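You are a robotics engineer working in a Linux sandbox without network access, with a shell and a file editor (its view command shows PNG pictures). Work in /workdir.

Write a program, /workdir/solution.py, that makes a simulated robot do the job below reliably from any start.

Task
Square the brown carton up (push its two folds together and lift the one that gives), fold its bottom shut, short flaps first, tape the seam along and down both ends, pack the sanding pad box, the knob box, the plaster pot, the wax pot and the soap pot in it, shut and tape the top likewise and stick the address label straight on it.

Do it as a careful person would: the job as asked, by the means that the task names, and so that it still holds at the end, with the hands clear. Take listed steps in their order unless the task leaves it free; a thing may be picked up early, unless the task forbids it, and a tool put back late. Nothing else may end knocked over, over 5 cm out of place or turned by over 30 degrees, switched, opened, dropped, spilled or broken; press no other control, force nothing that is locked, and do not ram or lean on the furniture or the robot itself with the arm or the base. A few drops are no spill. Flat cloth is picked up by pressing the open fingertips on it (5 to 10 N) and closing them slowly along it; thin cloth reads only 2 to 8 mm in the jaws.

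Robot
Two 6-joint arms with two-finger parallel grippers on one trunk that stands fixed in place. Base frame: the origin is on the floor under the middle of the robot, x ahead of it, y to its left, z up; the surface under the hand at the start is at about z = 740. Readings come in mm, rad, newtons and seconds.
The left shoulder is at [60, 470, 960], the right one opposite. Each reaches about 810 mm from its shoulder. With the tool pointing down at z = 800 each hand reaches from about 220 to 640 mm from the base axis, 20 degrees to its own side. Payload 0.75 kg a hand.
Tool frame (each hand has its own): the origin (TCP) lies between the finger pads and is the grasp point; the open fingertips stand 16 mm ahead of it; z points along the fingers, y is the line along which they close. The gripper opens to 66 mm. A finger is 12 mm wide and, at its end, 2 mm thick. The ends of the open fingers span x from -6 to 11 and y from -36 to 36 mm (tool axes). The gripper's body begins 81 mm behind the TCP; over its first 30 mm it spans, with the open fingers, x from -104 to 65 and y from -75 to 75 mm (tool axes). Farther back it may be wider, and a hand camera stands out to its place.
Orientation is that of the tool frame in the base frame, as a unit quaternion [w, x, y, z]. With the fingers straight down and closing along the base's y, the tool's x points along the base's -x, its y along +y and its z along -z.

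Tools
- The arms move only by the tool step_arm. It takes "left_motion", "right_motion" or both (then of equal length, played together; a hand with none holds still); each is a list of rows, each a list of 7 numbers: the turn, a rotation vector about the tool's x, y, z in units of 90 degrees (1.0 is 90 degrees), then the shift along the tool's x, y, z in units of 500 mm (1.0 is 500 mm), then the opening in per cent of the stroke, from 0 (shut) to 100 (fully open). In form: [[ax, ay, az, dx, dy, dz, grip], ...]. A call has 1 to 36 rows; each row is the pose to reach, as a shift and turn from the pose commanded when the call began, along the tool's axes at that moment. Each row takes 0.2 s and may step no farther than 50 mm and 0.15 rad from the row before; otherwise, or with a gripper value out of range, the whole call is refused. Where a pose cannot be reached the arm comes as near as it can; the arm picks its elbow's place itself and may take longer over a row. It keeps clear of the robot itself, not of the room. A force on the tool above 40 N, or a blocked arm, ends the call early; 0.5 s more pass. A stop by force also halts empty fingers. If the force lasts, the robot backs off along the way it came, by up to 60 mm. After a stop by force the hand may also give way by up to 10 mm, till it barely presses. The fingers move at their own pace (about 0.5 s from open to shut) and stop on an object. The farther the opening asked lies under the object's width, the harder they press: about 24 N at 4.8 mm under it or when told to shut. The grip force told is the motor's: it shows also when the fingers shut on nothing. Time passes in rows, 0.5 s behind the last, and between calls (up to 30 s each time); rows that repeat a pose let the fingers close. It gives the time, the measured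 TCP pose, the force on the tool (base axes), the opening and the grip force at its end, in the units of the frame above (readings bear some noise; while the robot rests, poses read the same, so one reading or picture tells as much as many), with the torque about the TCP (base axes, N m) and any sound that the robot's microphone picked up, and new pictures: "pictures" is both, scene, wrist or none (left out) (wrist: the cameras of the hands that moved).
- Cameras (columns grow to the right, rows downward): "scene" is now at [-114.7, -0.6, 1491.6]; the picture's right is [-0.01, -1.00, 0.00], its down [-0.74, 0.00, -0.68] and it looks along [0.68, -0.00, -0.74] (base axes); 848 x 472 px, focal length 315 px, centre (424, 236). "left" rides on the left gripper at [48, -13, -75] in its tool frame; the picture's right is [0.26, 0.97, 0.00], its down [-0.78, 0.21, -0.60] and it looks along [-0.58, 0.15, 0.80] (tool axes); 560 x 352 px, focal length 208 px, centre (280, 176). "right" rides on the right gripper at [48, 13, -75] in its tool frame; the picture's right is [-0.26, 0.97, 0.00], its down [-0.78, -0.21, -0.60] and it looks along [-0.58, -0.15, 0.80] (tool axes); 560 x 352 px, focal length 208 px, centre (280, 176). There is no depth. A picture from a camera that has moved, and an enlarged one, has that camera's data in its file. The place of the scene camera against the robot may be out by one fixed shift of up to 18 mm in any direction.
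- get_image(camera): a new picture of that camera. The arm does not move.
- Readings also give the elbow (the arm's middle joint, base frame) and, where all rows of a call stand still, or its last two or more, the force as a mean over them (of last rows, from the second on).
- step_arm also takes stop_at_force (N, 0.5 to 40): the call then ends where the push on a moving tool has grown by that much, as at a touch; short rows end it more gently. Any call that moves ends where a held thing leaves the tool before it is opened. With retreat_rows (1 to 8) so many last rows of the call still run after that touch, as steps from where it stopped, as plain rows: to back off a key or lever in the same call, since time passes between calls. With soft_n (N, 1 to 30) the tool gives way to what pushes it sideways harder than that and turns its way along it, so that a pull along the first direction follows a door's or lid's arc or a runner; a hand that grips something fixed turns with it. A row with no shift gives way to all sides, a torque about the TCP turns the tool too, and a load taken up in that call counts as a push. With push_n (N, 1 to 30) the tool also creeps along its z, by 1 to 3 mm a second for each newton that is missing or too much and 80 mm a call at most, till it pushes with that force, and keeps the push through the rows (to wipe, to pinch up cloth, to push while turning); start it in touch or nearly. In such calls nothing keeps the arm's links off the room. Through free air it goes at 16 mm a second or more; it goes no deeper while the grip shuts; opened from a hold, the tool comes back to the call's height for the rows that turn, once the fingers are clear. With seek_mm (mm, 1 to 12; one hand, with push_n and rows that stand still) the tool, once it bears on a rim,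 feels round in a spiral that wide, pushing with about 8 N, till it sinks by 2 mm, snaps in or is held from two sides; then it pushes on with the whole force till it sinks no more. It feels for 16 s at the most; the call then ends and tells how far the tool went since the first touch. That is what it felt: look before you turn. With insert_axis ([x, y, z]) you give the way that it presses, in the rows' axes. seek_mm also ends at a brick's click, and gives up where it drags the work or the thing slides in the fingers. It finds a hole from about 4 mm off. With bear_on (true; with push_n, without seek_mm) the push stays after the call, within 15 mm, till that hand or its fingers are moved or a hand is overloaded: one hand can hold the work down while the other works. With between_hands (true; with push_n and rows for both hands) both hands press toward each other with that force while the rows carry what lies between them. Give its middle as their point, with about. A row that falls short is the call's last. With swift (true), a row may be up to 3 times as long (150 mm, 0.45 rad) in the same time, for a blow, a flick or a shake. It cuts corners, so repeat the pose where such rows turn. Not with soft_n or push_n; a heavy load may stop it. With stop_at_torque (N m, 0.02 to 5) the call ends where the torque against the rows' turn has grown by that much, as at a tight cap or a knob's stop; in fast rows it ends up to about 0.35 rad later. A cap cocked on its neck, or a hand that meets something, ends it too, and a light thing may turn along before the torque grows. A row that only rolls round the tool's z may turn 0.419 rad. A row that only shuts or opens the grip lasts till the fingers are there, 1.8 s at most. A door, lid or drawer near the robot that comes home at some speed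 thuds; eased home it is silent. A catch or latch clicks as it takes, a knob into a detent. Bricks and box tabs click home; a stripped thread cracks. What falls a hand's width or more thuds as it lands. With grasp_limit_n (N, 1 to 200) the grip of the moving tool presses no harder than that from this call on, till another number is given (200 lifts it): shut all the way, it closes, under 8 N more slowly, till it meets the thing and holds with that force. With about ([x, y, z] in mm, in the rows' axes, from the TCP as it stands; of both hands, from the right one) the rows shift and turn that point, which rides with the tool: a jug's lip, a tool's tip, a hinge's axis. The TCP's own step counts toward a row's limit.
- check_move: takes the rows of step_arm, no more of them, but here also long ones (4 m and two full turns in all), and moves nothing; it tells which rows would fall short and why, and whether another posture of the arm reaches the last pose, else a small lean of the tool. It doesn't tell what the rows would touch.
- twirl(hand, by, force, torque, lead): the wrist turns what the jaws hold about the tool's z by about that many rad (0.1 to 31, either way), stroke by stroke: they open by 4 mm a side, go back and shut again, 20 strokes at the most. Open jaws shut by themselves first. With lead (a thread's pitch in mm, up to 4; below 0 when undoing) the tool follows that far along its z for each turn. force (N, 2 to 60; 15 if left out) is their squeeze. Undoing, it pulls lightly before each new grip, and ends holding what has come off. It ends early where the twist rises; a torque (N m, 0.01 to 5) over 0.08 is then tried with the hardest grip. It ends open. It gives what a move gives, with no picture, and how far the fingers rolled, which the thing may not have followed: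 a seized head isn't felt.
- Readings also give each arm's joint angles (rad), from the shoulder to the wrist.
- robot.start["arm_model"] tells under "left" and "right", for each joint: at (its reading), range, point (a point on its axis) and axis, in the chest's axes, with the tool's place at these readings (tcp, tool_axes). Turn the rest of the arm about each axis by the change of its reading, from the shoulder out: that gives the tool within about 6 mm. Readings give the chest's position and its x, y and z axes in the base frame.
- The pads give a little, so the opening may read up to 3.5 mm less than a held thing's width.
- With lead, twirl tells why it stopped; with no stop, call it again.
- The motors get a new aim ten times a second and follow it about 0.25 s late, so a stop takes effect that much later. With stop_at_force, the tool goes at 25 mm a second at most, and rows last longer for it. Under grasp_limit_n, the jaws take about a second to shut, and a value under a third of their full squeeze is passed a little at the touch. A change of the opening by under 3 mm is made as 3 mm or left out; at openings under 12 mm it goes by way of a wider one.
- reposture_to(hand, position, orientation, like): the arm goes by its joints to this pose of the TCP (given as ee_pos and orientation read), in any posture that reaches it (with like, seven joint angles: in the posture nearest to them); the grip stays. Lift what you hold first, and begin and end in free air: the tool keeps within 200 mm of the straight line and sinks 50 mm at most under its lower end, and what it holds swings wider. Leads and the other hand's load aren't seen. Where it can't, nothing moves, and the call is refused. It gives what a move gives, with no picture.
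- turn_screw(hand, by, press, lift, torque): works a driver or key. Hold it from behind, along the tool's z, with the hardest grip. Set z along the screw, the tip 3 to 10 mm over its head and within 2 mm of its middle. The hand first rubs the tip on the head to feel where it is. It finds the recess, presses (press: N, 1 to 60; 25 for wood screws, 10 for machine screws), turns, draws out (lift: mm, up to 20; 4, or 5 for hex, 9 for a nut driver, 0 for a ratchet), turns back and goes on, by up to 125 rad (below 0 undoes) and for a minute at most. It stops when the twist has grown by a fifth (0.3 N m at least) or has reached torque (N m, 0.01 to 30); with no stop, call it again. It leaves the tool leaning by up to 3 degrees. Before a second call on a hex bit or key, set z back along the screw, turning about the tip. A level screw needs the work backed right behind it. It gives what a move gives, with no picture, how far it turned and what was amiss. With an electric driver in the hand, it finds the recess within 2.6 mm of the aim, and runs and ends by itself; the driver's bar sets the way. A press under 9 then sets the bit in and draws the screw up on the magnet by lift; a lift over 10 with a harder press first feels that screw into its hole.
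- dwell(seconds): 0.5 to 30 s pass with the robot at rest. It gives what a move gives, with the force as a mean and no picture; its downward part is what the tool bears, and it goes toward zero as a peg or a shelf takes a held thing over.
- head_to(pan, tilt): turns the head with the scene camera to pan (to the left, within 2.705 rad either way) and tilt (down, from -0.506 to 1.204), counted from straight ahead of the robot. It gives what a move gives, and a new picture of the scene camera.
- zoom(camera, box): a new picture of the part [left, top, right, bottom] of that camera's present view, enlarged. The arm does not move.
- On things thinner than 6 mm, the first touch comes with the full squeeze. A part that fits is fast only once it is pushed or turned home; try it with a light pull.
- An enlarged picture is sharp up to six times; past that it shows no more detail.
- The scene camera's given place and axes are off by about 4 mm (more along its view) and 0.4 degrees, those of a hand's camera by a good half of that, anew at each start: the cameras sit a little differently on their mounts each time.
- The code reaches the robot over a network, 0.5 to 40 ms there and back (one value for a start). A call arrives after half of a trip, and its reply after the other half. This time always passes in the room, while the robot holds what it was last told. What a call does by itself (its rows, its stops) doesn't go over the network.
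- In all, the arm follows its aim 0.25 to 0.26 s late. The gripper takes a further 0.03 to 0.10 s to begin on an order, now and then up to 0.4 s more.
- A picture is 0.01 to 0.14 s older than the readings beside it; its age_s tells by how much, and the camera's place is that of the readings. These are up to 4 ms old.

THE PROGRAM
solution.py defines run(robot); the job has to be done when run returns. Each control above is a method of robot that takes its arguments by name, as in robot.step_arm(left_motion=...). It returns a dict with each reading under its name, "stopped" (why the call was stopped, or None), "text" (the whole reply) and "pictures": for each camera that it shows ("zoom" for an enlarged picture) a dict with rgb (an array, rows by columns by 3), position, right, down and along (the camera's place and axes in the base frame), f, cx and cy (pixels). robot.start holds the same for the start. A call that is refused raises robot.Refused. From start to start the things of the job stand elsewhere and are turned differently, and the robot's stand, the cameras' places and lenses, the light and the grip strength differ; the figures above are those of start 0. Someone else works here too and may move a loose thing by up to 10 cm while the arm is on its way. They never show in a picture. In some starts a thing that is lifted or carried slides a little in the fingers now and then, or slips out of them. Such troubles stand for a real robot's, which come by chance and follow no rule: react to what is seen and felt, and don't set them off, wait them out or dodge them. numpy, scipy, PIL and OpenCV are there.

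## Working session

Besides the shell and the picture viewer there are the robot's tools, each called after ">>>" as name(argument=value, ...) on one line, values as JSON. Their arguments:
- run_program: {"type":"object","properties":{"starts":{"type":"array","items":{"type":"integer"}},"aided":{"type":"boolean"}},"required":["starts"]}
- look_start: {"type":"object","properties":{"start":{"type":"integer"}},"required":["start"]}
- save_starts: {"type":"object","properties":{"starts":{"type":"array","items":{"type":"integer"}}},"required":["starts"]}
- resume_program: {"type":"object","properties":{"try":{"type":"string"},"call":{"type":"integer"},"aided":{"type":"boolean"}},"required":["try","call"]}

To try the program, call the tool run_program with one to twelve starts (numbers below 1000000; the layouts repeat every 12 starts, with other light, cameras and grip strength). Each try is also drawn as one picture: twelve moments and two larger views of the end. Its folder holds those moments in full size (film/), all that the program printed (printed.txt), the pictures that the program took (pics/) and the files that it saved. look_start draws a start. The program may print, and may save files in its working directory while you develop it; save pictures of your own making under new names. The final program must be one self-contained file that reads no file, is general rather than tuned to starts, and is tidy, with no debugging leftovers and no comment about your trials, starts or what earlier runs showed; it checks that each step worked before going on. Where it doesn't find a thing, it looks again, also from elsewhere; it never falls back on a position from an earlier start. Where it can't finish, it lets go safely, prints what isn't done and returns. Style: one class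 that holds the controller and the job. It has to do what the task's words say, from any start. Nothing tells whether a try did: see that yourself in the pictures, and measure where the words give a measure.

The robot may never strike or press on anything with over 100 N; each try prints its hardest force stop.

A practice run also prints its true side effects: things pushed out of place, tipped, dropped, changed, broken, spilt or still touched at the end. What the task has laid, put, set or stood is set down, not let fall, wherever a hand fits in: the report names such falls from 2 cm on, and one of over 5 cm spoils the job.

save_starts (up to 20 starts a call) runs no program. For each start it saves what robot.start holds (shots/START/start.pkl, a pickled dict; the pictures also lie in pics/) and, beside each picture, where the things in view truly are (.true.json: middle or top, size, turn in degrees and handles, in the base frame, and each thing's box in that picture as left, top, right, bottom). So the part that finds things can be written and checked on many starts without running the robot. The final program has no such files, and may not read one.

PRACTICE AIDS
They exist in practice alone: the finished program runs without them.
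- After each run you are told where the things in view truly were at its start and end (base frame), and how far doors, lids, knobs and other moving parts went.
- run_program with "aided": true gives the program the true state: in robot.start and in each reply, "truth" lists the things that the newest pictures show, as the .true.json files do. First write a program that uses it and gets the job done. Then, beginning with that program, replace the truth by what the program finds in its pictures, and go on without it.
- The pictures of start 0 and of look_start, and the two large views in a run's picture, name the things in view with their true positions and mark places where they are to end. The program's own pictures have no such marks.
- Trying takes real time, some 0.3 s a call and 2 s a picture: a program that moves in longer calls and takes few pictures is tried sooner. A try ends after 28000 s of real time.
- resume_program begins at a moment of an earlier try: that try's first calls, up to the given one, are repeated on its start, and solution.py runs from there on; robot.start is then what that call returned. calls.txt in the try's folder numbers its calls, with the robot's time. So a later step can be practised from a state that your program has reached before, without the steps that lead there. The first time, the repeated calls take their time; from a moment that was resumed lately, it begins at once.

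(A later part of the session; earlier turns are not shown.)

```bash
cd /workdir; cat src/30_sight.py src/40_find.py
```

```text
    # ---------------------------------------------------------------- cameras and calibration

    def picture(self, camera, box=None):
        """A new picture with the camera's place as the robot reads it."""
        if box is None:
            data = self.call('get_image', camera=camera)['pictures'][camera]
        else:
            data = self.call('zoom', camera=camera, box=[int(b) for b in box])['pictures']['zoom']
        return self.view_of(data)

    @staticmethod
    def view_of(data):
        axes = np.array([data[name] for name in ('right', 'down', 'along')], float).T
        return View(data['rgb'], vec(*data['position']), axes, data['f'], vec(data['cx'], data['cy']))

    @staticmethod
    def true_scene_view(view, error):
        return view._replace(origin=view.origin + error[:3], axes=from_rotvec(error[3:]) @ view.axes)

    @staticmethod
    def true_hand_view(view, hand, q, offset, mount):
        (p0, R0), (p1, R1) = forward(hand, q), forward(hand, q + offset)
        return view._replace(origin=p1 + R1 @ ((view.origin - p0) @ R0 + mount[:3]),
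                             axes=R1 @ from_rotvec(mount[3:]) @ R0.T @ view.axes)

    def box_round(self, points):
        """The part of the scene camera's picture that holds these points."""
        height, width = self.overview.rgb.shape[:2]
        pixels = project(self.true_scene_view(self.overview, self.scene_error), points)
        low, high = pixels.min(0), pixels.max(0)
        size = np.minimum(max(*((high - low) / (width, height)), 1 / 6), 1) * vec(width, height)
        corner = np.clip((low + high - size) / 2, 0, (width, height) - size)
        return np.r_[corner, corner + size]

    def look_at(self, centre, size):
        """An enlarged picture of the space of this size round centre, by the scene camera."""
        corners = centre + np.array(list(product((-0.5, 0.5), repeat=3))) * size
        return self.true_scene_view(self.picture('scene', self.box_round(corners)), self.scene_error)

    def look_from(self, hand):
        self.wait(STILL)
        view, arm = self.picture(hand), self.arms[hand]
        return self.true_hand_view(view, hand, self.read_joints(hand), arm.offset, arm.mount)

    def look_towards(self, hand, target, azimuth, dip, distance):
        """A picture that a hand takes in this direction, with the target clear of the fingers."""
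        R = frame(heading(azimuth, dip + 12), x=-Z)
        self.enter(**{hand: [tip_at(target - distance * heading(azimuth, dip), R, point=HAND_CAMERA)]}, grip=100.0)
        view = self.look_from(hand)
        self.park(hand)
        return view

    @staticmethod
    def texture(view, ground):
        """The fine pattern that a view shows at a grid of points, and where it is not hidden by the robot."""
        rgb = sample(view.rgb, project(view, ground))
        seen = cv2.morphologyEx(np.uint8((rgb[..., 0] > 45) & (rgb[..., 0] >= rgb[..., 2])),
                                cv2.MORPH_CLOSE, np.ones((7, 7)))
        grey = np.log(rgb.mean(-1, dtype=np.float32) + 25)
        return cv2.GaussianBlur(grey, (0, 0), 1) - cv2.GaussianBlur(grey, (0, 0), 5), seen

    def match_patches(self, view, ground, pattern, known, reach):
        """Pairs of a pixel in a hand's view and the point of the map that looks the same."""
        half = 16
        own, seen = self.texture(view, ground)
        usable = cv2.erode(seen, np.ones((2 * half + 5,) * 2)) & known
        edge, pixels, points = half + reach, [], []
        for i, j in np.argwhere(usable[edge:-edge:18, edge:-edge:18]) * 18 + edge:
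            likeness = cv2.matchTemplate(pattern[i - edge:i + edge + 1, j - edge:j + edge + 1],
                                         own[i - half:i + half + 1, j - half:j + half + 1], cv2.TM_CCOEFF_NORMED)
            a, b = np.unravel_index(likeness.argmax(), likeness.shape)
            if likeness[a, b] < 0.55 or min(a, b) < 1 or max(a, b) >= 2 * reach:
                continue
            lines = np.array([likeness[a - 1:a + 2, b], likeness[a, b - 1:b + 2]])
            sharpness = 2 * lines[:, 1] - lines[:, 0] - lines[:, 2]
            if sharpness.min() > 0.03:
                pixels.append(project(view, ground[i, j]))
                points.append(ground[i + a - reach, j + b - reach]
                              + np.r_[(lines[:, 2] - lines[:, 0]) / (2 * sharpness), 0])
        return np.reshape(pixels, (-1, 2)), np.reshape(points, (-1, 3))

    def table_map(self, tiles, error):
        """A map of the table with a point per mm: the points, their pattern, and where that is known."""
        views = [self.true_scene_view(tile, error) for tile in tiles]
        ground = np.stack(np.broadcast_arrays(*np.ogrid[200:760, -620:620], TABLE), -1)
        flat = self.find_flat(views[0])
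        if flat is not None:
            u, w, _ = np.moveaxis((ground - flat.p) @ flat.R, -1, 0)
            inside = (np.abs(w) < 135) & (np.abs(u) < 205)
            ground[inside, 2] += np.interp(u[inside], [-205, -35], [7.5, 13.5])
        pattern, known = np.zeros(ground.shape[:2], np.float32), np.zeros(ground.shape[:2], np.uint8)
        for view in views:
            own, seen = self.texture(view, ground)
            seen = cv2.erode(seen, np.ones((25, 25)))
            pattern, known = np.where(seen, own, pattern), known | seen
        return ground, pattern, known

    def fit_errors(self, tiles, shots):
        """The errors of the scene camera, the joints and the hand cameras that make all views agree."""
        spread = np.r_[[12] * 3, [0.012] * 3, np.tile(np.r_[[0.04] * 6, [2] * 3, [0.004] * 3], 2)]

        def hand_view(x, hand, q, view):
            offset, mount = (x * spread)[6:].reshape(2, 2, 6)[HANDS.index(hand)]
            return self.true_hand_view(view, hand, q, offset, mount)

        def misfit(x, pairs):
            scene = self.true_scene_view(tiles[0], (x * spread)[:6])
            return np.concatenate([project(hand_view(x, *shot), cast(scene, theirs, z)) - pixels
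                                   for shot, pixels, theirs, z in pairs])

        x = np.zeros(len(spread))
        for reach, scales in ((45, np.geomspace(15, 1.5, 10)), (12, np.geomspace(2, 0.5, 6)), (5, [0.3] * 6)):
            ground, pattern, known = self.table_map(tiles, (x * spread)[:6])
            scene, pairs = self.true_scene_view(tiles[0], (x * spread)[:6]), []
            for shot in shots:
                pixels, points = self.match_patches(hand_view(x, *shot), ground, pattern, known, reach)
                pairs.append((shot, pixels, project(scene, points), points[:, 2]))
            for scale in scales:
                errors = misfit(x, pairs)
                weight = np.repeat(1 / np.hypot(scale, np.linalg.norm(errors, axis=1)), 2)
                slopes = np.stack([(misfit(x + d, pairs) - errors).ravel() for d in np.eye(len(x)) * 1e-4], 1) * 1e4
                slopes *= weight[:, None]
                x = x - np.linalg.solve(slopes.T @ slopes + 4 * np.eye(len(x)),
                                        slopes.T @ (errors.ravel() * weight) + 4 * x)
        agreeing = [(np.linalg.norm(misfit(x, [pair]), axis=1) < 1).sum() for pair in pairs]
        return x * spread, np.reshape(agreeing, (-1, 2))

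    def calibrate(self):
        """Measure how the readings are off, by comparing the hands' views of the table with the head's."""
        self.park()
        self.call('head_to', pan=0.0, tilt=0.88)
        self.wait(STILL)
        self.overview = self.picture('scene')
        for _ in range(3):
            tiles = [self.look_at(vec(x, y, TABLE), size) for x, y, size in (
                (450, 0, (480, 640, 0)), (360, 340, (280, 400, 0)), (360, -340, (280, 400, 0)),
                (360, 0, (280, 400, 0)), (610, 0, (280, 500, 0)))]
            shots = []
            for q in CALIBRATION_POSES:
                self.swing_to(q, q, grip=100.0)
                self.wait(STILL)
                shots += [(hand, self.read_joints(hand), self.picture(hand)) for hand in HANDS]
            self.park()
            errors, agreeing = self.fit_errors(tiles, shots)
            if (agreeing > 25).sum(0).min() >= 5:
                self.scene_error = errors[:6]
                for hand, (offset, mount) in zip(HANDS, errors[6:].reshape(2, 2, 6)):
                    arm = self.arms[hand]
                    arm.offset, arm.mount, arm.q = offset, mount, arm.q + offset
                    arm.way = Way(*forward(hand, arm.q), arm.grip, np.zeros(3))
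                return
        raise Trouble('the cameras could not be calibrated')


    # ---------------------------------------------------------------- finding things

    @staticmethod
    def edge_field(view, faint):
        """For each pixel the doubled direction of its edge, of length near one where the edge is clear."""
        image = cv2.GaussianBlur(np.log(view.rgb.astype(np.float32) + 30), (0, 0), 1)
        gx, gy = (cv2.Sobel(image, cv2.CV_32F, *order) / 8 for order in ((1, 0), (0, 1)))
        xx, yy, xy = (gx * gx).mean(-1), (gy * gy).mean(-1), (gx * gy).mean(-1)
        return np.stack([yy - xx, -2 * xy], -1) / (xx + yy + faint ** 2)[..., None]

    @staticmethod
    def edge_scores(view, field, lines):
        """How well each group of lines runs along edges: about 0 to 1."""
        ends = project(view, lines.reshape(len(lines), -1, 2, 3))
        start, run = ends[:, :, 0], ends[:, :, 1] - ends[:, :, 0]
        pixels = start[:, :, None] + run[:, :, None] * np.linspace(0.06, 0.94, 10)[:, None]
        values = sample(field, pixels.reshape(len(lines), -1, 2)).reshape(pixels.shape).mean(2)
        doubled = 2 * np.arctan2(run[..., 1], run[..., 0])
        return (values[..., 0] * np.cos(doubled) + values[..., 1] * np.sin(doubled)).reshape(lines.shape[:-2]).mean(-1)

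    @staticmethod
    def likeness(view, colour, bridge=1):
        """For each pixel, from 0 to 1, how much it is like this colour; gaps so wide in pixels are bridged."""
        ratio = np.log(cv2.blur(view.rgb, (2, 2)).astype(np.float32) + 20) - np.log(np.float32(colour) + 20)
        brighter = ratio.mean(-1)
        like = np.exp(-((ratio - brighter[..., None]) ** 2).sum(-1) / 0.25 ** 2 - brighter ** 2 / 0.5 ** 2)
        return cv2.morphologyEx(like, cv2.MORPH_CLOSE, np.ones((bridge, bridge)))

    def fit(self, view, shape, guess, reach, yaw_reach, faint=0.03):
        """The place and yaw near a guess at which a shape agrees best with a view, and how well (0 to 1)."""
        lines, field = np.array(shape.lines, float), self.edge_field(view, faint)
        size, pixel = np.ptp(lines[..., :2], axis=(0, 1)).max(), np.linalg.norm(guess.p - view.origin) / view.f
        likeness = None if shape.colour is None else self.likeness(view, shape.colour, int(4 / pixel) * 2 + 1)

        def agreement(blurred, places, R):
            score = np.mean([self.edge_scores(view, blurred, part @ R.T + places[:, None, None, None]).max(1)
                             for part in (lines[None], *shape.flaps)], 0)
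            if likeness is None:
                return score
            coloured = sample(likeness, project(view, np.array(shape.spots) @ R.T + places[:, None])).mean(1)
            return score * (0.1 + 0.9 * coloured)

        best, spans = vec(*guess.p[:2], azimuth_of(guess.R[:, 0])), vec(reach, reach, yaw_reach)
        for step in [step for step in (5.0, 2.0, 0.7) if step < reach / 2]:
            steps = vec(step, step, np.degrees(2 * step / size))
            grids = [b + np.arange(-(r // s), r // s + 1) * s for b, r, s in zip(best, spans, steps)]
            places = np.array(list(product(grids[0], grids[1], [guess.p[2]])))
            blurred = cv2.GaussianBlur(field, (0, 0), max(0.5 * step / pixel, 0.8))
            scores = np.array([agreement(blurred, places, turn(Z, yaw)) for yaw in grids[2]])
            i, j = np.unravel_index(scores.argmax(), scores.shape)
            best, spans = vec(*places[j, :2], grids[2][i]), np.minimum(1.7 * steps, spans)
        return Way(vec(*best[:2], guess.p[2]), turn(Z, best[2])), scores[i, j]

    def found(self, view, shape, guess, reach, yaw_reach, least, faint=0.03):
        """The pose of a shape near a guess, or None where it agrees less than the least."""
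        pose, score = self.fit(view, shape, guess, reach, yaw_reach, faint)
        return pose if score > least else None

    def search(self, name, centre, size, find, hand=None):
        """Find a thing in a space with the scene camera; failing that, look with a free hand."""
        pose = find(self.look_at(centre, size))
        if pose is None and hand:
            pose = find(self.look_towards(hand, centre, azimuth_of(centre - SHOULDER * vec(1, SIDE[hand], 1)), 55, 300))
        if pose is None:
            raise Trouble(f'the {name} is not seen')
        return pose

    def find_flat(self, view):
        """The middle of the flat carton, with x towards its right fold, or None."""
        lines = []
        for w in (-1, 1):
            lines += chain((-202.5, 55 * w, 7.5), (-202.5, 131 * w, 7.5), (-37.5, 131 * w, 13.5), (-37.5, 55 * w, 13.5))
            lines += chain((-32.5, 55 * w, 13.5), (-32.5, 135 * w, 13.5), (202.5, 135 * w, 13.5), (202.5, 55 * w, 13.5))
        self.looks = Shape(lines)
        return self.found(view, self.looks, Way(vec(440, 0, TABLE), turn(Z, -90)), 170, 35, 0.4)

    def see_flat(self):
        """The flat carton: the middle of its lowest long wall, with x towards the right fold."""
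        self.carton = self.search('flat carton', vec(450, 0, TABLE), (480, 640, 0), self.find_flat, 'left')
        return Way(self.carton.p - 85 * self.carton.R[:, 0], self.carton.R)

    @staticmethod
    def sleeve_shape(angle):
        """The opened carton on its long wall, with its short walls at this angle."""
        lean, top = 85 * np.cos(np.radians(angle)) * X, (170 * np.sin(np.radians(angle)) + 5) * Z
        lines = chain(vec(-118, -135, 2) - lean, vec(118, -135, 2) - lean)
        lines += [(vec(x, -131, 8) - lean, vec(x, -131, -6) + top + lean) for x in (-122, 122)]
        lines += [(vec(x, -50, 0) + top + lean, vec(x, 50, 0) + top + lean) for x in (-123.5, 123.5)]
        return Shape(lines + chain(*rectangle(top + lean, 236, 270)))

    def see_sleeve(self):
        """Find the opened carton, and tell the angle of its short walls."""
        def find(view):
            fits = [(*self.fit(view, self.sleeve_shape(angle), self.carton, 110, 20), angle)
                    for angle in range(62, 100, 4)]
            pose, score, angle = max(fits, key=lambda fit: fit[1])
            return (pose, angle) if score > 0.37 else None

        self.carton, angle = self.search('opened carton', self.carton.p + 90 * Z, (400, 480, 180), find, 'left')
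        self.looks = self.sleeve_shape(angle)
        return angle

    def carton_shape(self, view, base, state):
        """The standing carton with its upper flaps in this state."""
        top, eye = base + WALL, (view.origin - self.carton.p) @ self.carton.R
        walls = [line for a, b in chain(*rectangle(top * Z, 247, 177)) if (eye - a)[:2] @ (a + b)[:2] > 0
                 for line in chain(a - top * Z, a, b, b - top * Z)]
        flaps = [flap_edges(side + opposite, top, angles) for side, angles in zip((90, 0), state) if len(angles)
                 for opposite in (0, 180)]
        return Shape(walls, flaps=flaps)

    def see_carton(self, base, state, hand='right', reach=110):
        def find(view):
            self.looks = self.carton_shape(view, base, state)
            return self.found(view, self.looks, self.carton, reach, reach / 4, 0.3, CARD_EDGE)

        size = (290 + reach, 290 + reach, base + WALL + FLAP)
        self.carton = self.search('carton', self.carton.p + size[2] / 2 * Z, size, find, hand)
        return self.carton

    def resemblance(self, base, state, reach=110):
        """How much the carton looks as if it stood with its upper flaps in this state."""
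        view = self.look_at(self.carton.p + (base + WALL + FLAP) / 2 * Z, (400, 400, base + WALL + FLAP))
        return self.fit(view, self.carton_shape(view, base, state), self.carton, reach, reach / 4, CARD_EDGE)[1]

    def check_carton_unmoved(self):
        """With the hands about to touch the carton, see that it is still where it was seen."""
        view = self.look_at(self.carton.p + 90 * Z, (440, 560, 180))
        there, anywhere = (self.fit(view, self.looks, self.carton, reach, reach / 4, 0.02)[1] for reach in (12, 110))
        if anywhere > there + 0.08:
            raise Trouble('the carton has been moved')

    @staticmethod
    def shape_of(good, eye=None):
        """A good's top; with the camera's place in the good's axes, also what it sees of the sides."""
        length, width, height = good.size
        top = height * Z
        corners = ring(top, length / 2) if good.round else rectangle(top, length, width)
        lines = chain(*corners)
        if eye is not None and good.round:
            foot = ring(0 * Z, length / 2, azimuth_of(eye) - 88, azimuth_of(eye) + 88, 1)
            lines += 2 * [(point, point + top) for point in foot]
        elif eye is not None:
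            lines = box_edges(corners, eye)
        return Shape(lines, [top + f * (corner - top) for corner in corners for f in (0.5, 0.8)], good.colour)

    def fit_good(self, view, good, guess, reach, yaw_reach=10):
        shape = self.shape_of(good, (view.origin - guess.p) @ guess.R)
        return self.fit(view, shape, guess, reach, 0 if good.round else yaw_reach, 0.02)

    def find_good(self, view, good):
        """Where a good stands, or None."""
        guess = Way(vec(500, 390, BOARD), np.eye(3))
        if good.round:
            pose, score = self.fit_good(view, good, self.fit_good(view, good, guess, 240)[0], 6)
        else:
            rough, _ = self.fit(view, self.shape_of(good), guess, 240, 90)
            pose, score = max((self.fit_good(view, good, Way(rough.p, rough.R @ turn(Z, yaw)), 45) for yaw in (0, 90)),
                              key=lambda fit: fit[1])
        return pose if score > (0.45 if good.round else 0.2) else None

    def see_goods(self, goods):
        """Where those of these goods stand that are seen; the first has to be."""
        def find(view):
            poses = {good: self.find_good(view, good) for good in goods}
            return poses[goods[0]] and {good: pose for good, pose in poses.items() if pose}

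        return self.search(goods[0].name, vec(500, 390, BOARD + 30), (500, 440, 80), find, 'left')

    def find_gun(self, view):
        """The lying tape gun, or None."""
        top = ROLL + 25 * Z
        lines = chain(*ring(top, 53)) + chain(*ring(top, 36.5))
        lines += 3 * chain((-25, -8, -12), (-148, -8, -12)) + 3 * chain((-25, -27.5, 11), (-148, -27.5, 11))
        spots = ring(top, 26, count=6) + [vec(x, -18.5, 10) for x in range(-140, -40, 15)]
        return self.found(view, Shape(lines, spots, RED), Way(vec(440, -300, TABLE + 29), np.eye(3)), 160, 40, 0.25)

    def gun_below(self, gun):
        """Where the right hand, which is over the handle, sees the gun; None if it is not about there."""
        lines = [line for radius in (53, 36.5) for line in chain(*ring(ROLL + 25 * Z, radius, 130, 230, 5))]
        lines += 3 * [((-35, across, 11), (-145, across, 11)) for across in (-8, -29)]
        return self.found(self.look_from('right'), Shape(lines), gun, 14, 3, 0.6)

    def see_gun_in_hand(self):
        """Measure how the gun has slid in the fingers and turned about the line on which they close."""
        (p, R), plane, hub = self.pose('right'), turn(X, 90), ROLL + 25 * Z
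        guess = Way((GUN_IN_HAND.p + GUN_IN_HAND.R @ hub) @ plane, plane.T @ GUN_IN_HAND.R @ plane.T)
        view = self.look_at(p + R @ plane @ guess.p, (190, 190, 190))
        view = view._replace(origin=(view.origin - p) @ R @ plane, axes=(R @ plane).T @ view.axes)
        lines = np.array([line for radius in (36.5, 53) for line in chain(*ring(0 * Z, radius, count=18))])
        pose = self.found(view, Shape(lines @ plane.T, ring(0 * Z, 26) @ plane.T, RED), guess, 55, 32, 0.25)
        if pose is None:
            raise Trouble('the tape gun is not seen in the hand')
        R = plane @ pose.R @ plane
        self.held = Way(plane @ pose.p - R @ hub, R)
        self.arms['right'].contact = self.held.p + R @ ROLLER

    def see_gun(self):
        return self.search('tape gun', vec(440, -320, TABLE + 30), (480, 360, 60), self.find_gun, 'right')

    def find_label(self, view, guess, reach, raised=0.0):
        """The address label, with x along it towards the top of its print, or None; its foot may be raised."""
        corners = [corner + raised * (corner[0] < 0) * Z for corner in rectangle(0 * Z, 114, 76)]
        shape = Shape(chain(*corners), [0.9 * corner for corner in corners], WHITE)
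        return self.found(view, shape, guess, reach, 40, 0.35, 0.06)

    def see_label(self, guess, reach, raised=0.0, hand='right'):
        size = (130 + 2 * reach, 100 + 2 * reach, 0)
        return self.search('label', guess.p, size, lambda view: self.find_label(view, guess, reach, raised), hand)
```

```bash
cd /workdir; cat src/50_square.py src/55_fold.py
```

```text
    # ---------------------------------------------------------------- squaring up

    @staticmethod
    def poke(flat, hand, along, height, lean=15, grip=100.0, push=0 * Z):
        """The outer fingertip so far from the flat carton's left fold, with the hand leaning outwards."""
        side, u = SIDE[hand], flat.R[:, 0]
        R = frame(heading(azimuth_of(u) + 90 - 90 * side, 90 - lean), y=-u)
        return tip_at(flat.p + flat.R @ vec(along - 120, -36, height), R, grip, push, vec(2, 0.33 * side * grip, 16))

    def room_to_square(self, flat, goods, gun):
        """How near the hands and the folds come to other things when the carton is opened where it lies."""
        ways = [self.poke(flat, *stage) for stage in (('left', -9, 4), ('left', 14, 0, 30), ('right', 419, 8))]
        hands = np.concatenate([way.p + hand_outline(66) @ way.R.T for way in ways])
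        folds = flat.p + np.array(list(product((-120, 291), range(-135, 136, 15), [0]))) @ flat.R.T
        return min(room_round(goods + gun, hands), room_round(goods, folds) - 25, room_round(gun, folds) + 4)

    def slide_flat(self, flat, goal):
        """Press two fingertips on the flat carton and draw it over the table."""
        def tips(f, above, force=0.0):
            R = turn(Z, f * azimuth_of(flat.R.T @ goal.R[:, 0])) @ flat.R
            return {hand: tip_at(flat.p + f * (goal.p - flat.p) + R @ vec(along, 0, height + above),
                                 R @ frame(heading(90, 80), x=-Y), 0.0, -force * Z)
                    for hand, along, height in zip(HANDS, (-85, 240), (8, 13))}

        self.enter(**self.per_hand([tips(0, 120), tips(0, 0), tips(1, 0)]), grip=0.0)
        self.move(**tips(0, 15))
        self.settle(*HANDS, within=3)
        self.check_carton_unmoved()
        self.move(**self.per_hand([tips(0, 0), tips(0, 0, 6)]), step=6)
        self.move(**tips(1, 0, 6), step=8)
        for _ in range(2):
            self.shift(**{hand: (way.p - self.pose(hand)[0]) * (X + Y) for hand, way in tips(1, 0).items()}, step=4)
        self.move(**self.per_hand([tips(1, 8), tips(1, 120)]))
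        self.park()

    def make_room(self):
        """Slide the flat carton to where the hands fit beside both folds."""
        goods, gun = list(self.see_goods(GOODS).items()), self.see_gun()
        gun = [(part, Way(gun.p + gun.R @ place, gun.R)) for part, place in GUN_PARTS]
        places = [Way(vec(x, y, TABLE), turn(Z, yaw))
                  for x, y, yaw in product(range(420, 460, 8), range(20, 140, 4), range(-99, -83, 3))]
        goal = max(places, key=lambda place: min(self.room_to_square(place, goods, gun), 20)
                   - 0.1 * abs(place.p[0] - 436) - 0.4 * abs(azimuth_of(place.R[:, 0]) + 90))
        enough = min(self.room_to_square(goal, goods, gun) - 5, 8)
        for _ in range(3):
            flat = self.see_flat()
            near = np.linalg.norm(flat.p - goal.p) < 12 and abs(azimuth_of(flat.R.T @ goal.R[:, 0])) < 3
            if near and self.room_to_square(flat, goods, gun) > enough:
                return flat
            self.slide_flat(flat, goal)
        return self.see_flat()

    def open_flat(self, flat):
        """Push the folds together, lift the right one, and bend the walls over until they stay square."""
        u, table = flat.R[:, 0], dict.fromkeys(HANDS, 0.0)

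        def poke(hand, along, height, *arguments, **options):
            return self.poke(flat, hand, along, height + table[hand], *arguments, **options)

        def outer_tip(hand):
            return self.point(hand, vec(2, 33 * SIDE[hand], 16))

        def opened(angle, force, lean=43, grip=0.0):
            c, s = np.cos(np.radians(angle)), np.sin(np.radians(angle))
            slid = np.clip(175 - (62 * c / s if 170 * s > 62 else 170 * c), 2, 100)
            return dict(left=poke('left', slid - 2 * s, 3 - min(angle / 4, 4), lean, grip, force * u),
                        right=poke('right', slid + 240 + 170 * c, 4 + 170 * s,
                                   push=-force * unit((240 + 170 * c) * u + 170 * s * Z)))

        paths = {hand: [poke(hand, along, height) for height in (130, 14)] for hand, along in zip(HANDS, (-9, 419))}
        self.enter(**paths, grip=100.0)
        self.move(**paths)
        self.settle(*HANDS)
        self.check_carton_unmoved()
        for hand in HANDS:
            if not self.touch(hand, -30 * Z):
                raise Trouble('the table is not felt beside the carton')
            table[hand] = outer_tip(hand)[2] - TABLE
        for off in (9, 1):
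            self.move(poke('left', -off, 3), poke('right', 410 + off, 10), step=3)
            self.settle(*HANDS, within=0.8)
        for force in (4, 12):
            self.move(Way(push=force * u), Way(push=-force * u))
        apart = np.linalg.norm(outer_tip('left') - outer_tip('right'))
        first = [opened(*stage, 100) for stage in ((2, 12, 15), (7, 12, 15), (12, 10, 22), (20, 8, 30), (28, 6, 38))]
        self.move(**self.per_hand(first[1:]), step=6)
        if np.linalg.norm(outer_tip('left') - outer_tip('right')) > apart - 5:
            self.move(**self.per_hand(first[::-1]), step=8)
            self.move(**{hand: path[::-1] for hand, path in paths.items()}, step=10)
            raise Trouble('the carton only tilts')
        self.move(**opened(35, 4, 43, 100), step=8)
        self.move(**opened(35, 4), ramp=True)
        self.move(**self.per_hand([opened(*stage) for stage in ((50, 2), (70, 1), (90, 0), (100, 0))]), step=8)
        self.move(right=Way(push=-4 * Z))
        self.move(Way(self.arms['left'].way.p - 25 * u + 8 * Z), opened(110, 0)['right']._replace(push=-4 * Z), step=6)
        self.shift(left=-30 * u + 120 * Z)
        self.shift(left=-60 * u + 60 * Z)
        self.move(right=[opened(angle, 0)['right']._replace(push=-4 * Z) for angle in (120, 130, 136)], step=8)
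        self.wait(25)
        self.move(right=[opened(angle, 0)['right'] for angle in (125, 110, 95, 80)], step=10)
        self.shift(right=90 * u + 80 * Z)
        self.park()
        self.carton = Way(flat.p + 105 * u, flat.R)

    def square_up(self):
        self.open_flat(self.make_room())
        if self.see_sleeve() < 74:
            raise Trouble('the carton does not stay square')

    # ---------------------------------------------------------------- turning the carton over

    @staticmethod
    def pinch(centre, height, azimuth, roll=90, depth=28, grip=0.0, dips=(0, -25)):
        """Both hands on the ends of two short flaps, which reach to 131 mm from this middle of the carton."""
        R = turn(Z, azimuth) @ turn(X, -roll)
        return {hand: tip_at(vec(*centre, TABLE + height) + R @ vec(-SIDE[hand] * 121.75, depth - 131, 0),
                             R @ frame(heading(90, dip), x=-Z), grip) for hand, dip in zip(HANDS, dips)}

    def take_short_flaps(self, ways):
        self.move(**ways)
        if min(map(self.width, HANDS)) < 1:
            raise Trouble('the short flaps are not between the fingers')

    def roll_up(self):
        """Take the lying sleeve by its short bottom flaps, stand it bottom up and turn it to the work place."""
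        self.see_sleeve()
        start, azimuth, lying, middle = self.carton.p[:2], azimuth_of(self.carton.R[:, 0]), vec(440, -10), vec(385, -15)
        approach = [self.pinch(start, height, azimuth, 0, depth, 80, (42, 42))
                    for height, depth in ((230, -30), (135, -20), (88.5, 28))]
        rolling = [self.pinch(lying + f * (middle - lying), 88.5 * np.cos(f * np.pi / 2) + 135 * np.sin(f * np.pi / 2)
                              + 36 * np.sqrt(f * (1 - f)), -90, 90 * f, dips=(20, 20)) for f in np.linspace(0, 1, 7)]
        self.enter(**self.per_hand(approach + rolling), grip=80)
        self.move(**approach[1])
        self.settle(*HANDS, within=2.5)
        self.check_carton_unmoved()
        self.move(**approach[2], step=15)
        self.take_short_flaps(dict.fromkeys(HANDS, Way(grip=0.0)))
        self.move(**self.pinch(lying, 88.5, -90, 0, dips=(42, 42)), step=8, swing=2)
        self.carton = Way(vec(*lying, TABLE), turn(Z, -90))
        self.move(Way(grip=45.0), Way(grip=45.0))
        self.move(**self.pinch(lying, 88.5, -90, 0, grip=45.0, dips=(20, 20)))
        self.take_short_flaps(rolling[0])
        self.move(**self.per_hand(rolling[1:-1]), step=20, swing=5)
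        self.move(**rolling[-1], step=8, swing=3)
        self.move(Way(grip=45.0), Way(grip=45.0))
        self.carton = Way(vec(*middle, TABLE) + 5 * X, turn(Z, -89))
        self.move(**self.pinch(self.carton.p[:2], 135, -89, grip=45.0))
        self.carry_round(BOTTOM_UP)

    def stand_up(self):
        if self.resemblance(BOTTOM_UP, OPEN) < 0.4:
            self.roll_up()
            if self.resemblance(BOTTOM_UP, OPEN) < 0.4:
                raise Trouble('the carton does not stand on its top flaps')

    def carry_round(self, base):
        """Shut the fingers on the upright short flaps and set the carton down at its work place."""
        start, azimuth, goal, height = self.carton.p[:2], azimuth_of(self.carton.R[:, 0]), WORK_PLACE[base], base + 52.5
        path = [self.pinch(start + f * (goal - start), height + up, azimuth + f * (WORK_AZIMUTH - azimuth))
                for f, up in ((0, 0), (0, 12), (0.25, 12), (0.5, 12), (0.75, 12), (1, 12), (1, -1))]
        self.take_short_flaps(path[0])
        self.move(**self.per_hand(path[1:-1]), step=20, swing=5)
        self.carton = Way(vec(*goal, TABLE), turn(Z, WORK_AZIMUTH))
        self.move(**path[-1], step=5)
        self.move(Way(grip=60.0), Way(grip=60.0))
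        self.move(**self.pinch(goal, height, WORK_AZIMUTH, depth=-50, grip=60.0), step=20)
        self.park()

    def lift_into_place(self, base):
        """Take the open carton by its short flaps and carry it to its work place."""
        above = [self.pinch(self.carton.p[:2], base + 52.5, azimuth_of(self.carton.R[:, 0]), depth=depth, grip=100.0)
                 for depth in (-50, -18, 28)]
        self.enter(**self.per_hand(above), grip=100.0)
        self.move(**above[1])
        self.settle(*HANDS, within=2.5)
        self.check_carton_unmoved()
        self.move(**above[2], step=15)
        self.carry_round(base)

    @staticmethod
    def corners(carton, height, force=0.0, out=0.0, dip=34, top=-Z):
        """The open fingers round two opposite upright edges of the carton; top is where the tools' x points."""
        diagonal = carton.R @ DIAGONAL
        return {hand: tip_at(carton.p + height * Z + SIDE[hand] * (120 + out) * diagonal,
                             carton.R @ frame(heading(48 - 90 * SIDE[hand], dip), x=top), 100.0,
                             -SIDE[hand] * force * diagonal) for hand in HANDS}

    def slide_into_place(self, base):
        """Take two corners of the carton in the open fingers and slide it to its work place."""
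        start, goal = self.carton, Way(vec(*WORK_PLACE[base], TABLE), turn(Z, WORK_AZIMUTH))
        height = max(82, base + 40)
        approach = [self.corners(start, up, 0, out) for up, out in ((290, 62), (height, 50), (height, 12))]
        leave = [self.corners(goal, up, 0, out) for up, out in ((height, 0), (height + 4, 45), (290, 62))]
        self.enter(**self.per_hand(approach + leave), grip=100.0)
        self.move(**self.per_hand(approach[:2]))
        self.move(**approach[2], step=15)
        self.settle(*HANDS, within=2.5)
        self.move(**self.per_hand([self.corners(start, height, force) for force in (0, 4)]), step=4)
        self.move(**self.corners(goal, height, 4), step=8, swing=3)
        self.carton = goal
        self.move(**self.per_hand(leave[:2]), step=12)
        self.move(**leave[2])
        self.park()

    def put_in_place(self, base, state=OPEN):
        """Look at the carton, and bring it to its work place unless it stands there."""
        leeway, bring = (12, self.lift_into_place) if state is OPEN else (24, self.slide_into_place)
        for _ in range(3):
            carton = self.see_carton(base, state)
            off, askew = carton.p[:2] - WORK_PLACE[base], azimuth_of(carton.R[:, 0]) - WORK_AZIMUTH
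            if np.linalg.norm(off) < leeway and abs(askew) < leeway / 3:
                return carton
            bring(base)
        raise Trouble('the carton does not come to its work place')

    def roll_over(self):
        """Take two opposite corners of the carton in the open fingers and roll it over about that diagonal."""
        middle, low, high = Way(vec(410, -15, TABLE), turn(Z, 102 - azimuth_of(DIAGONAL))), 82, 106

        def corners(carton, height, f=0.0, force=6.0, out=0.0):
            return self.corners(Way(carton.p, carton.R @ turn(DIAGONAL, -180 * f)), height, force, out, 34 - 68 * f, Z)

        start = self.put_in_place(BOTTOM_UP, SHUT)
        approach = [corners(start, height, 0, 0, out) for height, out in ((290, 62), (high, 50), (high, 12))]
        rolling = [corners(start, high + 25)]
        rolling += [corners(middle, np.interp(f, [0, 0.2, 0.6, 1], [175, 218, 218, 115]), f)
                    for f in np.linspace(0, 1, 13)]
        leave = [corners(middle, height, 1, force, out) for height, force, out in (
            (low + 1, 6, 0), (low + 2, 0, 0), (low + 5, 0, 45), (200, 0, 65), (290, 0, 40))]
        self.enter(**self.per_hand(approach + rolling + leave), grip=100.0)
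        self.move(**self.per_hand(approach[:2]))
        self.move(**approach[2], step=15)
        self.settle(*HANDS, within=2.5)
        self.check_carton_unmoved()
        self.move(**self.per_hand([corners(start, high, 0, force) for force in (0, 3, 6)]), step=4)
        self.move(**self.per_hand(rolling), step=14)
        self.carton = Way(middle.p, middle.R @ turn(Z, 2 * azimuth_of(DIAGONAL)))
        self.move(**leave[0], step=6)
        self.move(**self.per_hand(leave[1:3]), step=12)
        self.move(**self.per_hand(leave[3:]))
        self.park()

    def taped_side_up(self):
        carton = self.see_carton(BOTTOM_UP, SHUT)
        view = self.look_at(carton.p + (BOTTOM_UP + WALL) * Z, (290, 290, 0))
        return self.tape_seen(view, carton, self.seam(BOTTOM_UP)).mean() > 0.6

    def turn_over(self):
        if self.taped_side_up():
            self.roll_over()
        if self.taped_side_up() or self.resemblance(UPRIGHT, OPEN) < 0.42:
            raise Trouble('the carton does not stand on its bottom')

    # ---------------------------------------------------------------- folding the flaps

    @staticmethod
    def fork(rim, hand, tip, roll, gap, dip=36, finger=-1, push=(0, 0, 0), splay=0, flap=-1):
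        """The open fingers astride the near (-1) or far (1) long flap, pointing in from the hand's own end.

        tip is where the inner (-1) or outer (1) finger ends: so far in from the end, in from the hinge of the
        long flap and above it; push is along the same axes. A roll lifts the outer finger over the inner one.
        """
        axes, sense = np.c_[SIDE[hand] * rim.R[:, 0], -flap * rim.R[:, 1], Z], SIDE[hand] * flap
        R = frame(heading(azimuth_of(axes[:, 0]) + SIDE[hand] * splay, dip), x=-Z) @ turn(Z, sense * roll)
        return tip_at(rim.p + axes @ (tip - vec(120, 85, 0)), R, gap / 0.66, axes @ push,
                      vec(2, sense * finger * gap / 2, 16))

    def spread_long_flaps(self, rim):
        """Bend the long flaps outwards a little, so that the corners of the short ones pass between them."""
        path = [{hand: self.fork(rim, hand, (120, inside, up), 0, 36, 48, flap=SIDE[hand]) for hand in HANDS}
                for inside, up in ((16, 135), (16, 68), (0, 68), (-20, 66), (0, 68), (12, 68), (12, 135))]
        self.enter(**self.per_hand(path), grip=55.0)
        self.check_carton_unmoved()
        self.move(**path[1], step=20)
        self.settle(*HANDS, within=2.5)
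        self.move(**self.per_hand(path[2:4]), step=6)
        self.move(**self.per_hand(path[4:]), step=12)

    @staticmethod
    def rim_of(carton, base):
        """The middle between the hinges of the upper flaps."""
        return Way(carton.p + (base + WALL - 0.5) * Z, carton.R)

    def fold_short_flaps(self, base):
        """Fold the short flaps in, and bend the near long one over them so far that it keeps them down."""
        rim = self.rim_of(self.put_in_place(base), base)
        # The empty carton is held in place by a firm press; in the full one the short flaps must clear the goods.
        down, press = ((38, 47, -3), 14) if base else ((34, 47, 0), 8)

        def both(*arguments, **options):
            return {hand: self.fork(rim, hand, *arguments, **options) for hand in HANDS}

        def short(angle, radius, roll, force=0.0):
            c, s = np.cos(np.radians(angle)), np.sin(np.radians(angle))
            return both((radius * s - 7 * c, 47, radius * c + 9 * s - 4), roll, 66, push=(force * c, 0, -force * s),
                        splay=np.interp(angle, [-15, 60], [8, 0]))

        shorts = [short(-8, 135, 5), short(-12, 62, 10), short(0, 62, 10), short(30, 58, 12, 3), short(60, 50, 18, 4),
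                  short(85, 42, 25, 6), both(down, 30, 66, push=(0, 0, -press))]
        near_long = [self.fork(rim, 'right', down, roll, gap, push=(0, 0, -press))
                     for roll, gap in ((30, 66), (50, 66), (65, 66), (80, 66), (92, 66), (92, 42))]
        leave = [both(tip, roll, 66) for tip, roll in (((32, 52, 10), 25), ((-25, 56, 42), 20), ((-35, 60, 125), 10))]
        self.spread_long_flaps(rim)
        self.move(**self.per_hand(shorts[:2]))
        self.settle(*HANDS, within=2.5)
        self.move(**self.per_hand(shorts[2:]), step=10)
        self.move(right=near_long, swing=4, ramp=True)
        self.wait(15)
        self.move(right=near_long[::-1], swing=5, ramp=True)
        self.move(**self.per_hand(leave[:2]), step=10)
        self.move(**leave[2], step=20)
        self.shift(vec(-30, 70, 20), vec(-30, -70, 20))
        self.park()
        self.see_carton(base, AJAR)
        if self.resemblance(base, AJAR, 12) < self.resemblance(base, OPEN, 12):
            raise Trouble('the short flaps are not down')

    def gap_seen(self, rim):
        """Whether the hole between the short flaps shows on either side of the seam."""
        view = self.look_at(rim.p, (290, 290, 0))
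        points = np.array([list(product(alongs, (-26, -20, -14, 14, 20, 26), [3]))
                           for alongs in ((16, 22, 28), (50, 60, 70))]) @ rim.R.T + rim.p
        middle, beside = np.log(sample(cv2.blur(view.rgb[..., 0], (3, 3)), project(view, points)) + 20.0)
        return (np.abs(middle - np.median(beside)) > 0.24).mean() > 0.25

    def shut_long_flaps(self, base):
        """Hold the near flap down, push the far one after it, and keep both down with the left hand."""
        rim = self.rim_of(self.put_in_place(base, AJAR), base)

        def push(hand, along, pointing, angle, radius, force):
            out, down = heading(-90 * SIDE[hand], angle - 90), heading(-90 * SIDE[hand], angle)
            return tip_at(rim.p + rim.R @ (vec(along, 85 * SIDE[hand], 0) + radius * out - 5 * down),
                          rim.R @ frame(pointing, x=-Z), 0.0, force * rim.R @ down)

        near = [push('right', -24, heading(120, 45), angle, 62, force)
                for angle, force in ((-3, 0), (25, 0), (45, 3), (60, 5), (75, 6), (90, 9))]
        far = [push('left', -58, heading(-38, 57), *stage) for stage in (
            (-16, 64, 0), (-3, 64, 0), (10, 62, 4), (25, 58, 5), (40, 52, 5), (55, 48, 5), (70, 50, 6), (90, 55, 9))]
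        astride = [self.fork(rim, 'left', (62, 59, up), roll, gap, dip, 1, (0, 0, -force), 4, 1)
                   for up, roll, gap, dip, force in ((3, -12, 0, 60, 9), (3, -12, 52, 56, 9), (4, 0, 52, 42, 12),
                                                     (1, 0, 52, 42, 13))]
        above = [way._replace(p=way.p + 70 * Z) for way in (far[0], near[0])]
        self.enter(above[:1] + far + astride, above[1:] + near, grip=0.0)
        self.move(far[0], near[0], step=20)
        self.settle(*HANDS, within=2.5)
        self.check_carton_unmoved()
        self.move(far[1], near[1:], step=6)
        self.move(left=far[2:5], step=4)
        self.move(left=far[5:], step=4)
        self.move(left=astride[0], swing=5)
        self.move(left=astride[1], step=4, ramp=True)
        self.move(astride[2:], Way(push=-4 * Z), swing=4)
        self.move(right=Way(self.arms['right'].way.p + rim.R @ vec(15, -50, 70), push=0 * Z), step=15)
        self.shift(right=vec(-20, -100, 50))
        self.park('right')
        rim = self.rim_of(self.see_carton(base, SHUT, None, 45), base)
        along, aside, up = (self.point('left') - rim.p) @ rim.R
        if abs(along + 58) > 20 or abs(aside) > 20 or not -3 < up < 13 or self.gap_seen(rim):
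            raise Trouble('the long flaps are not shut')
```

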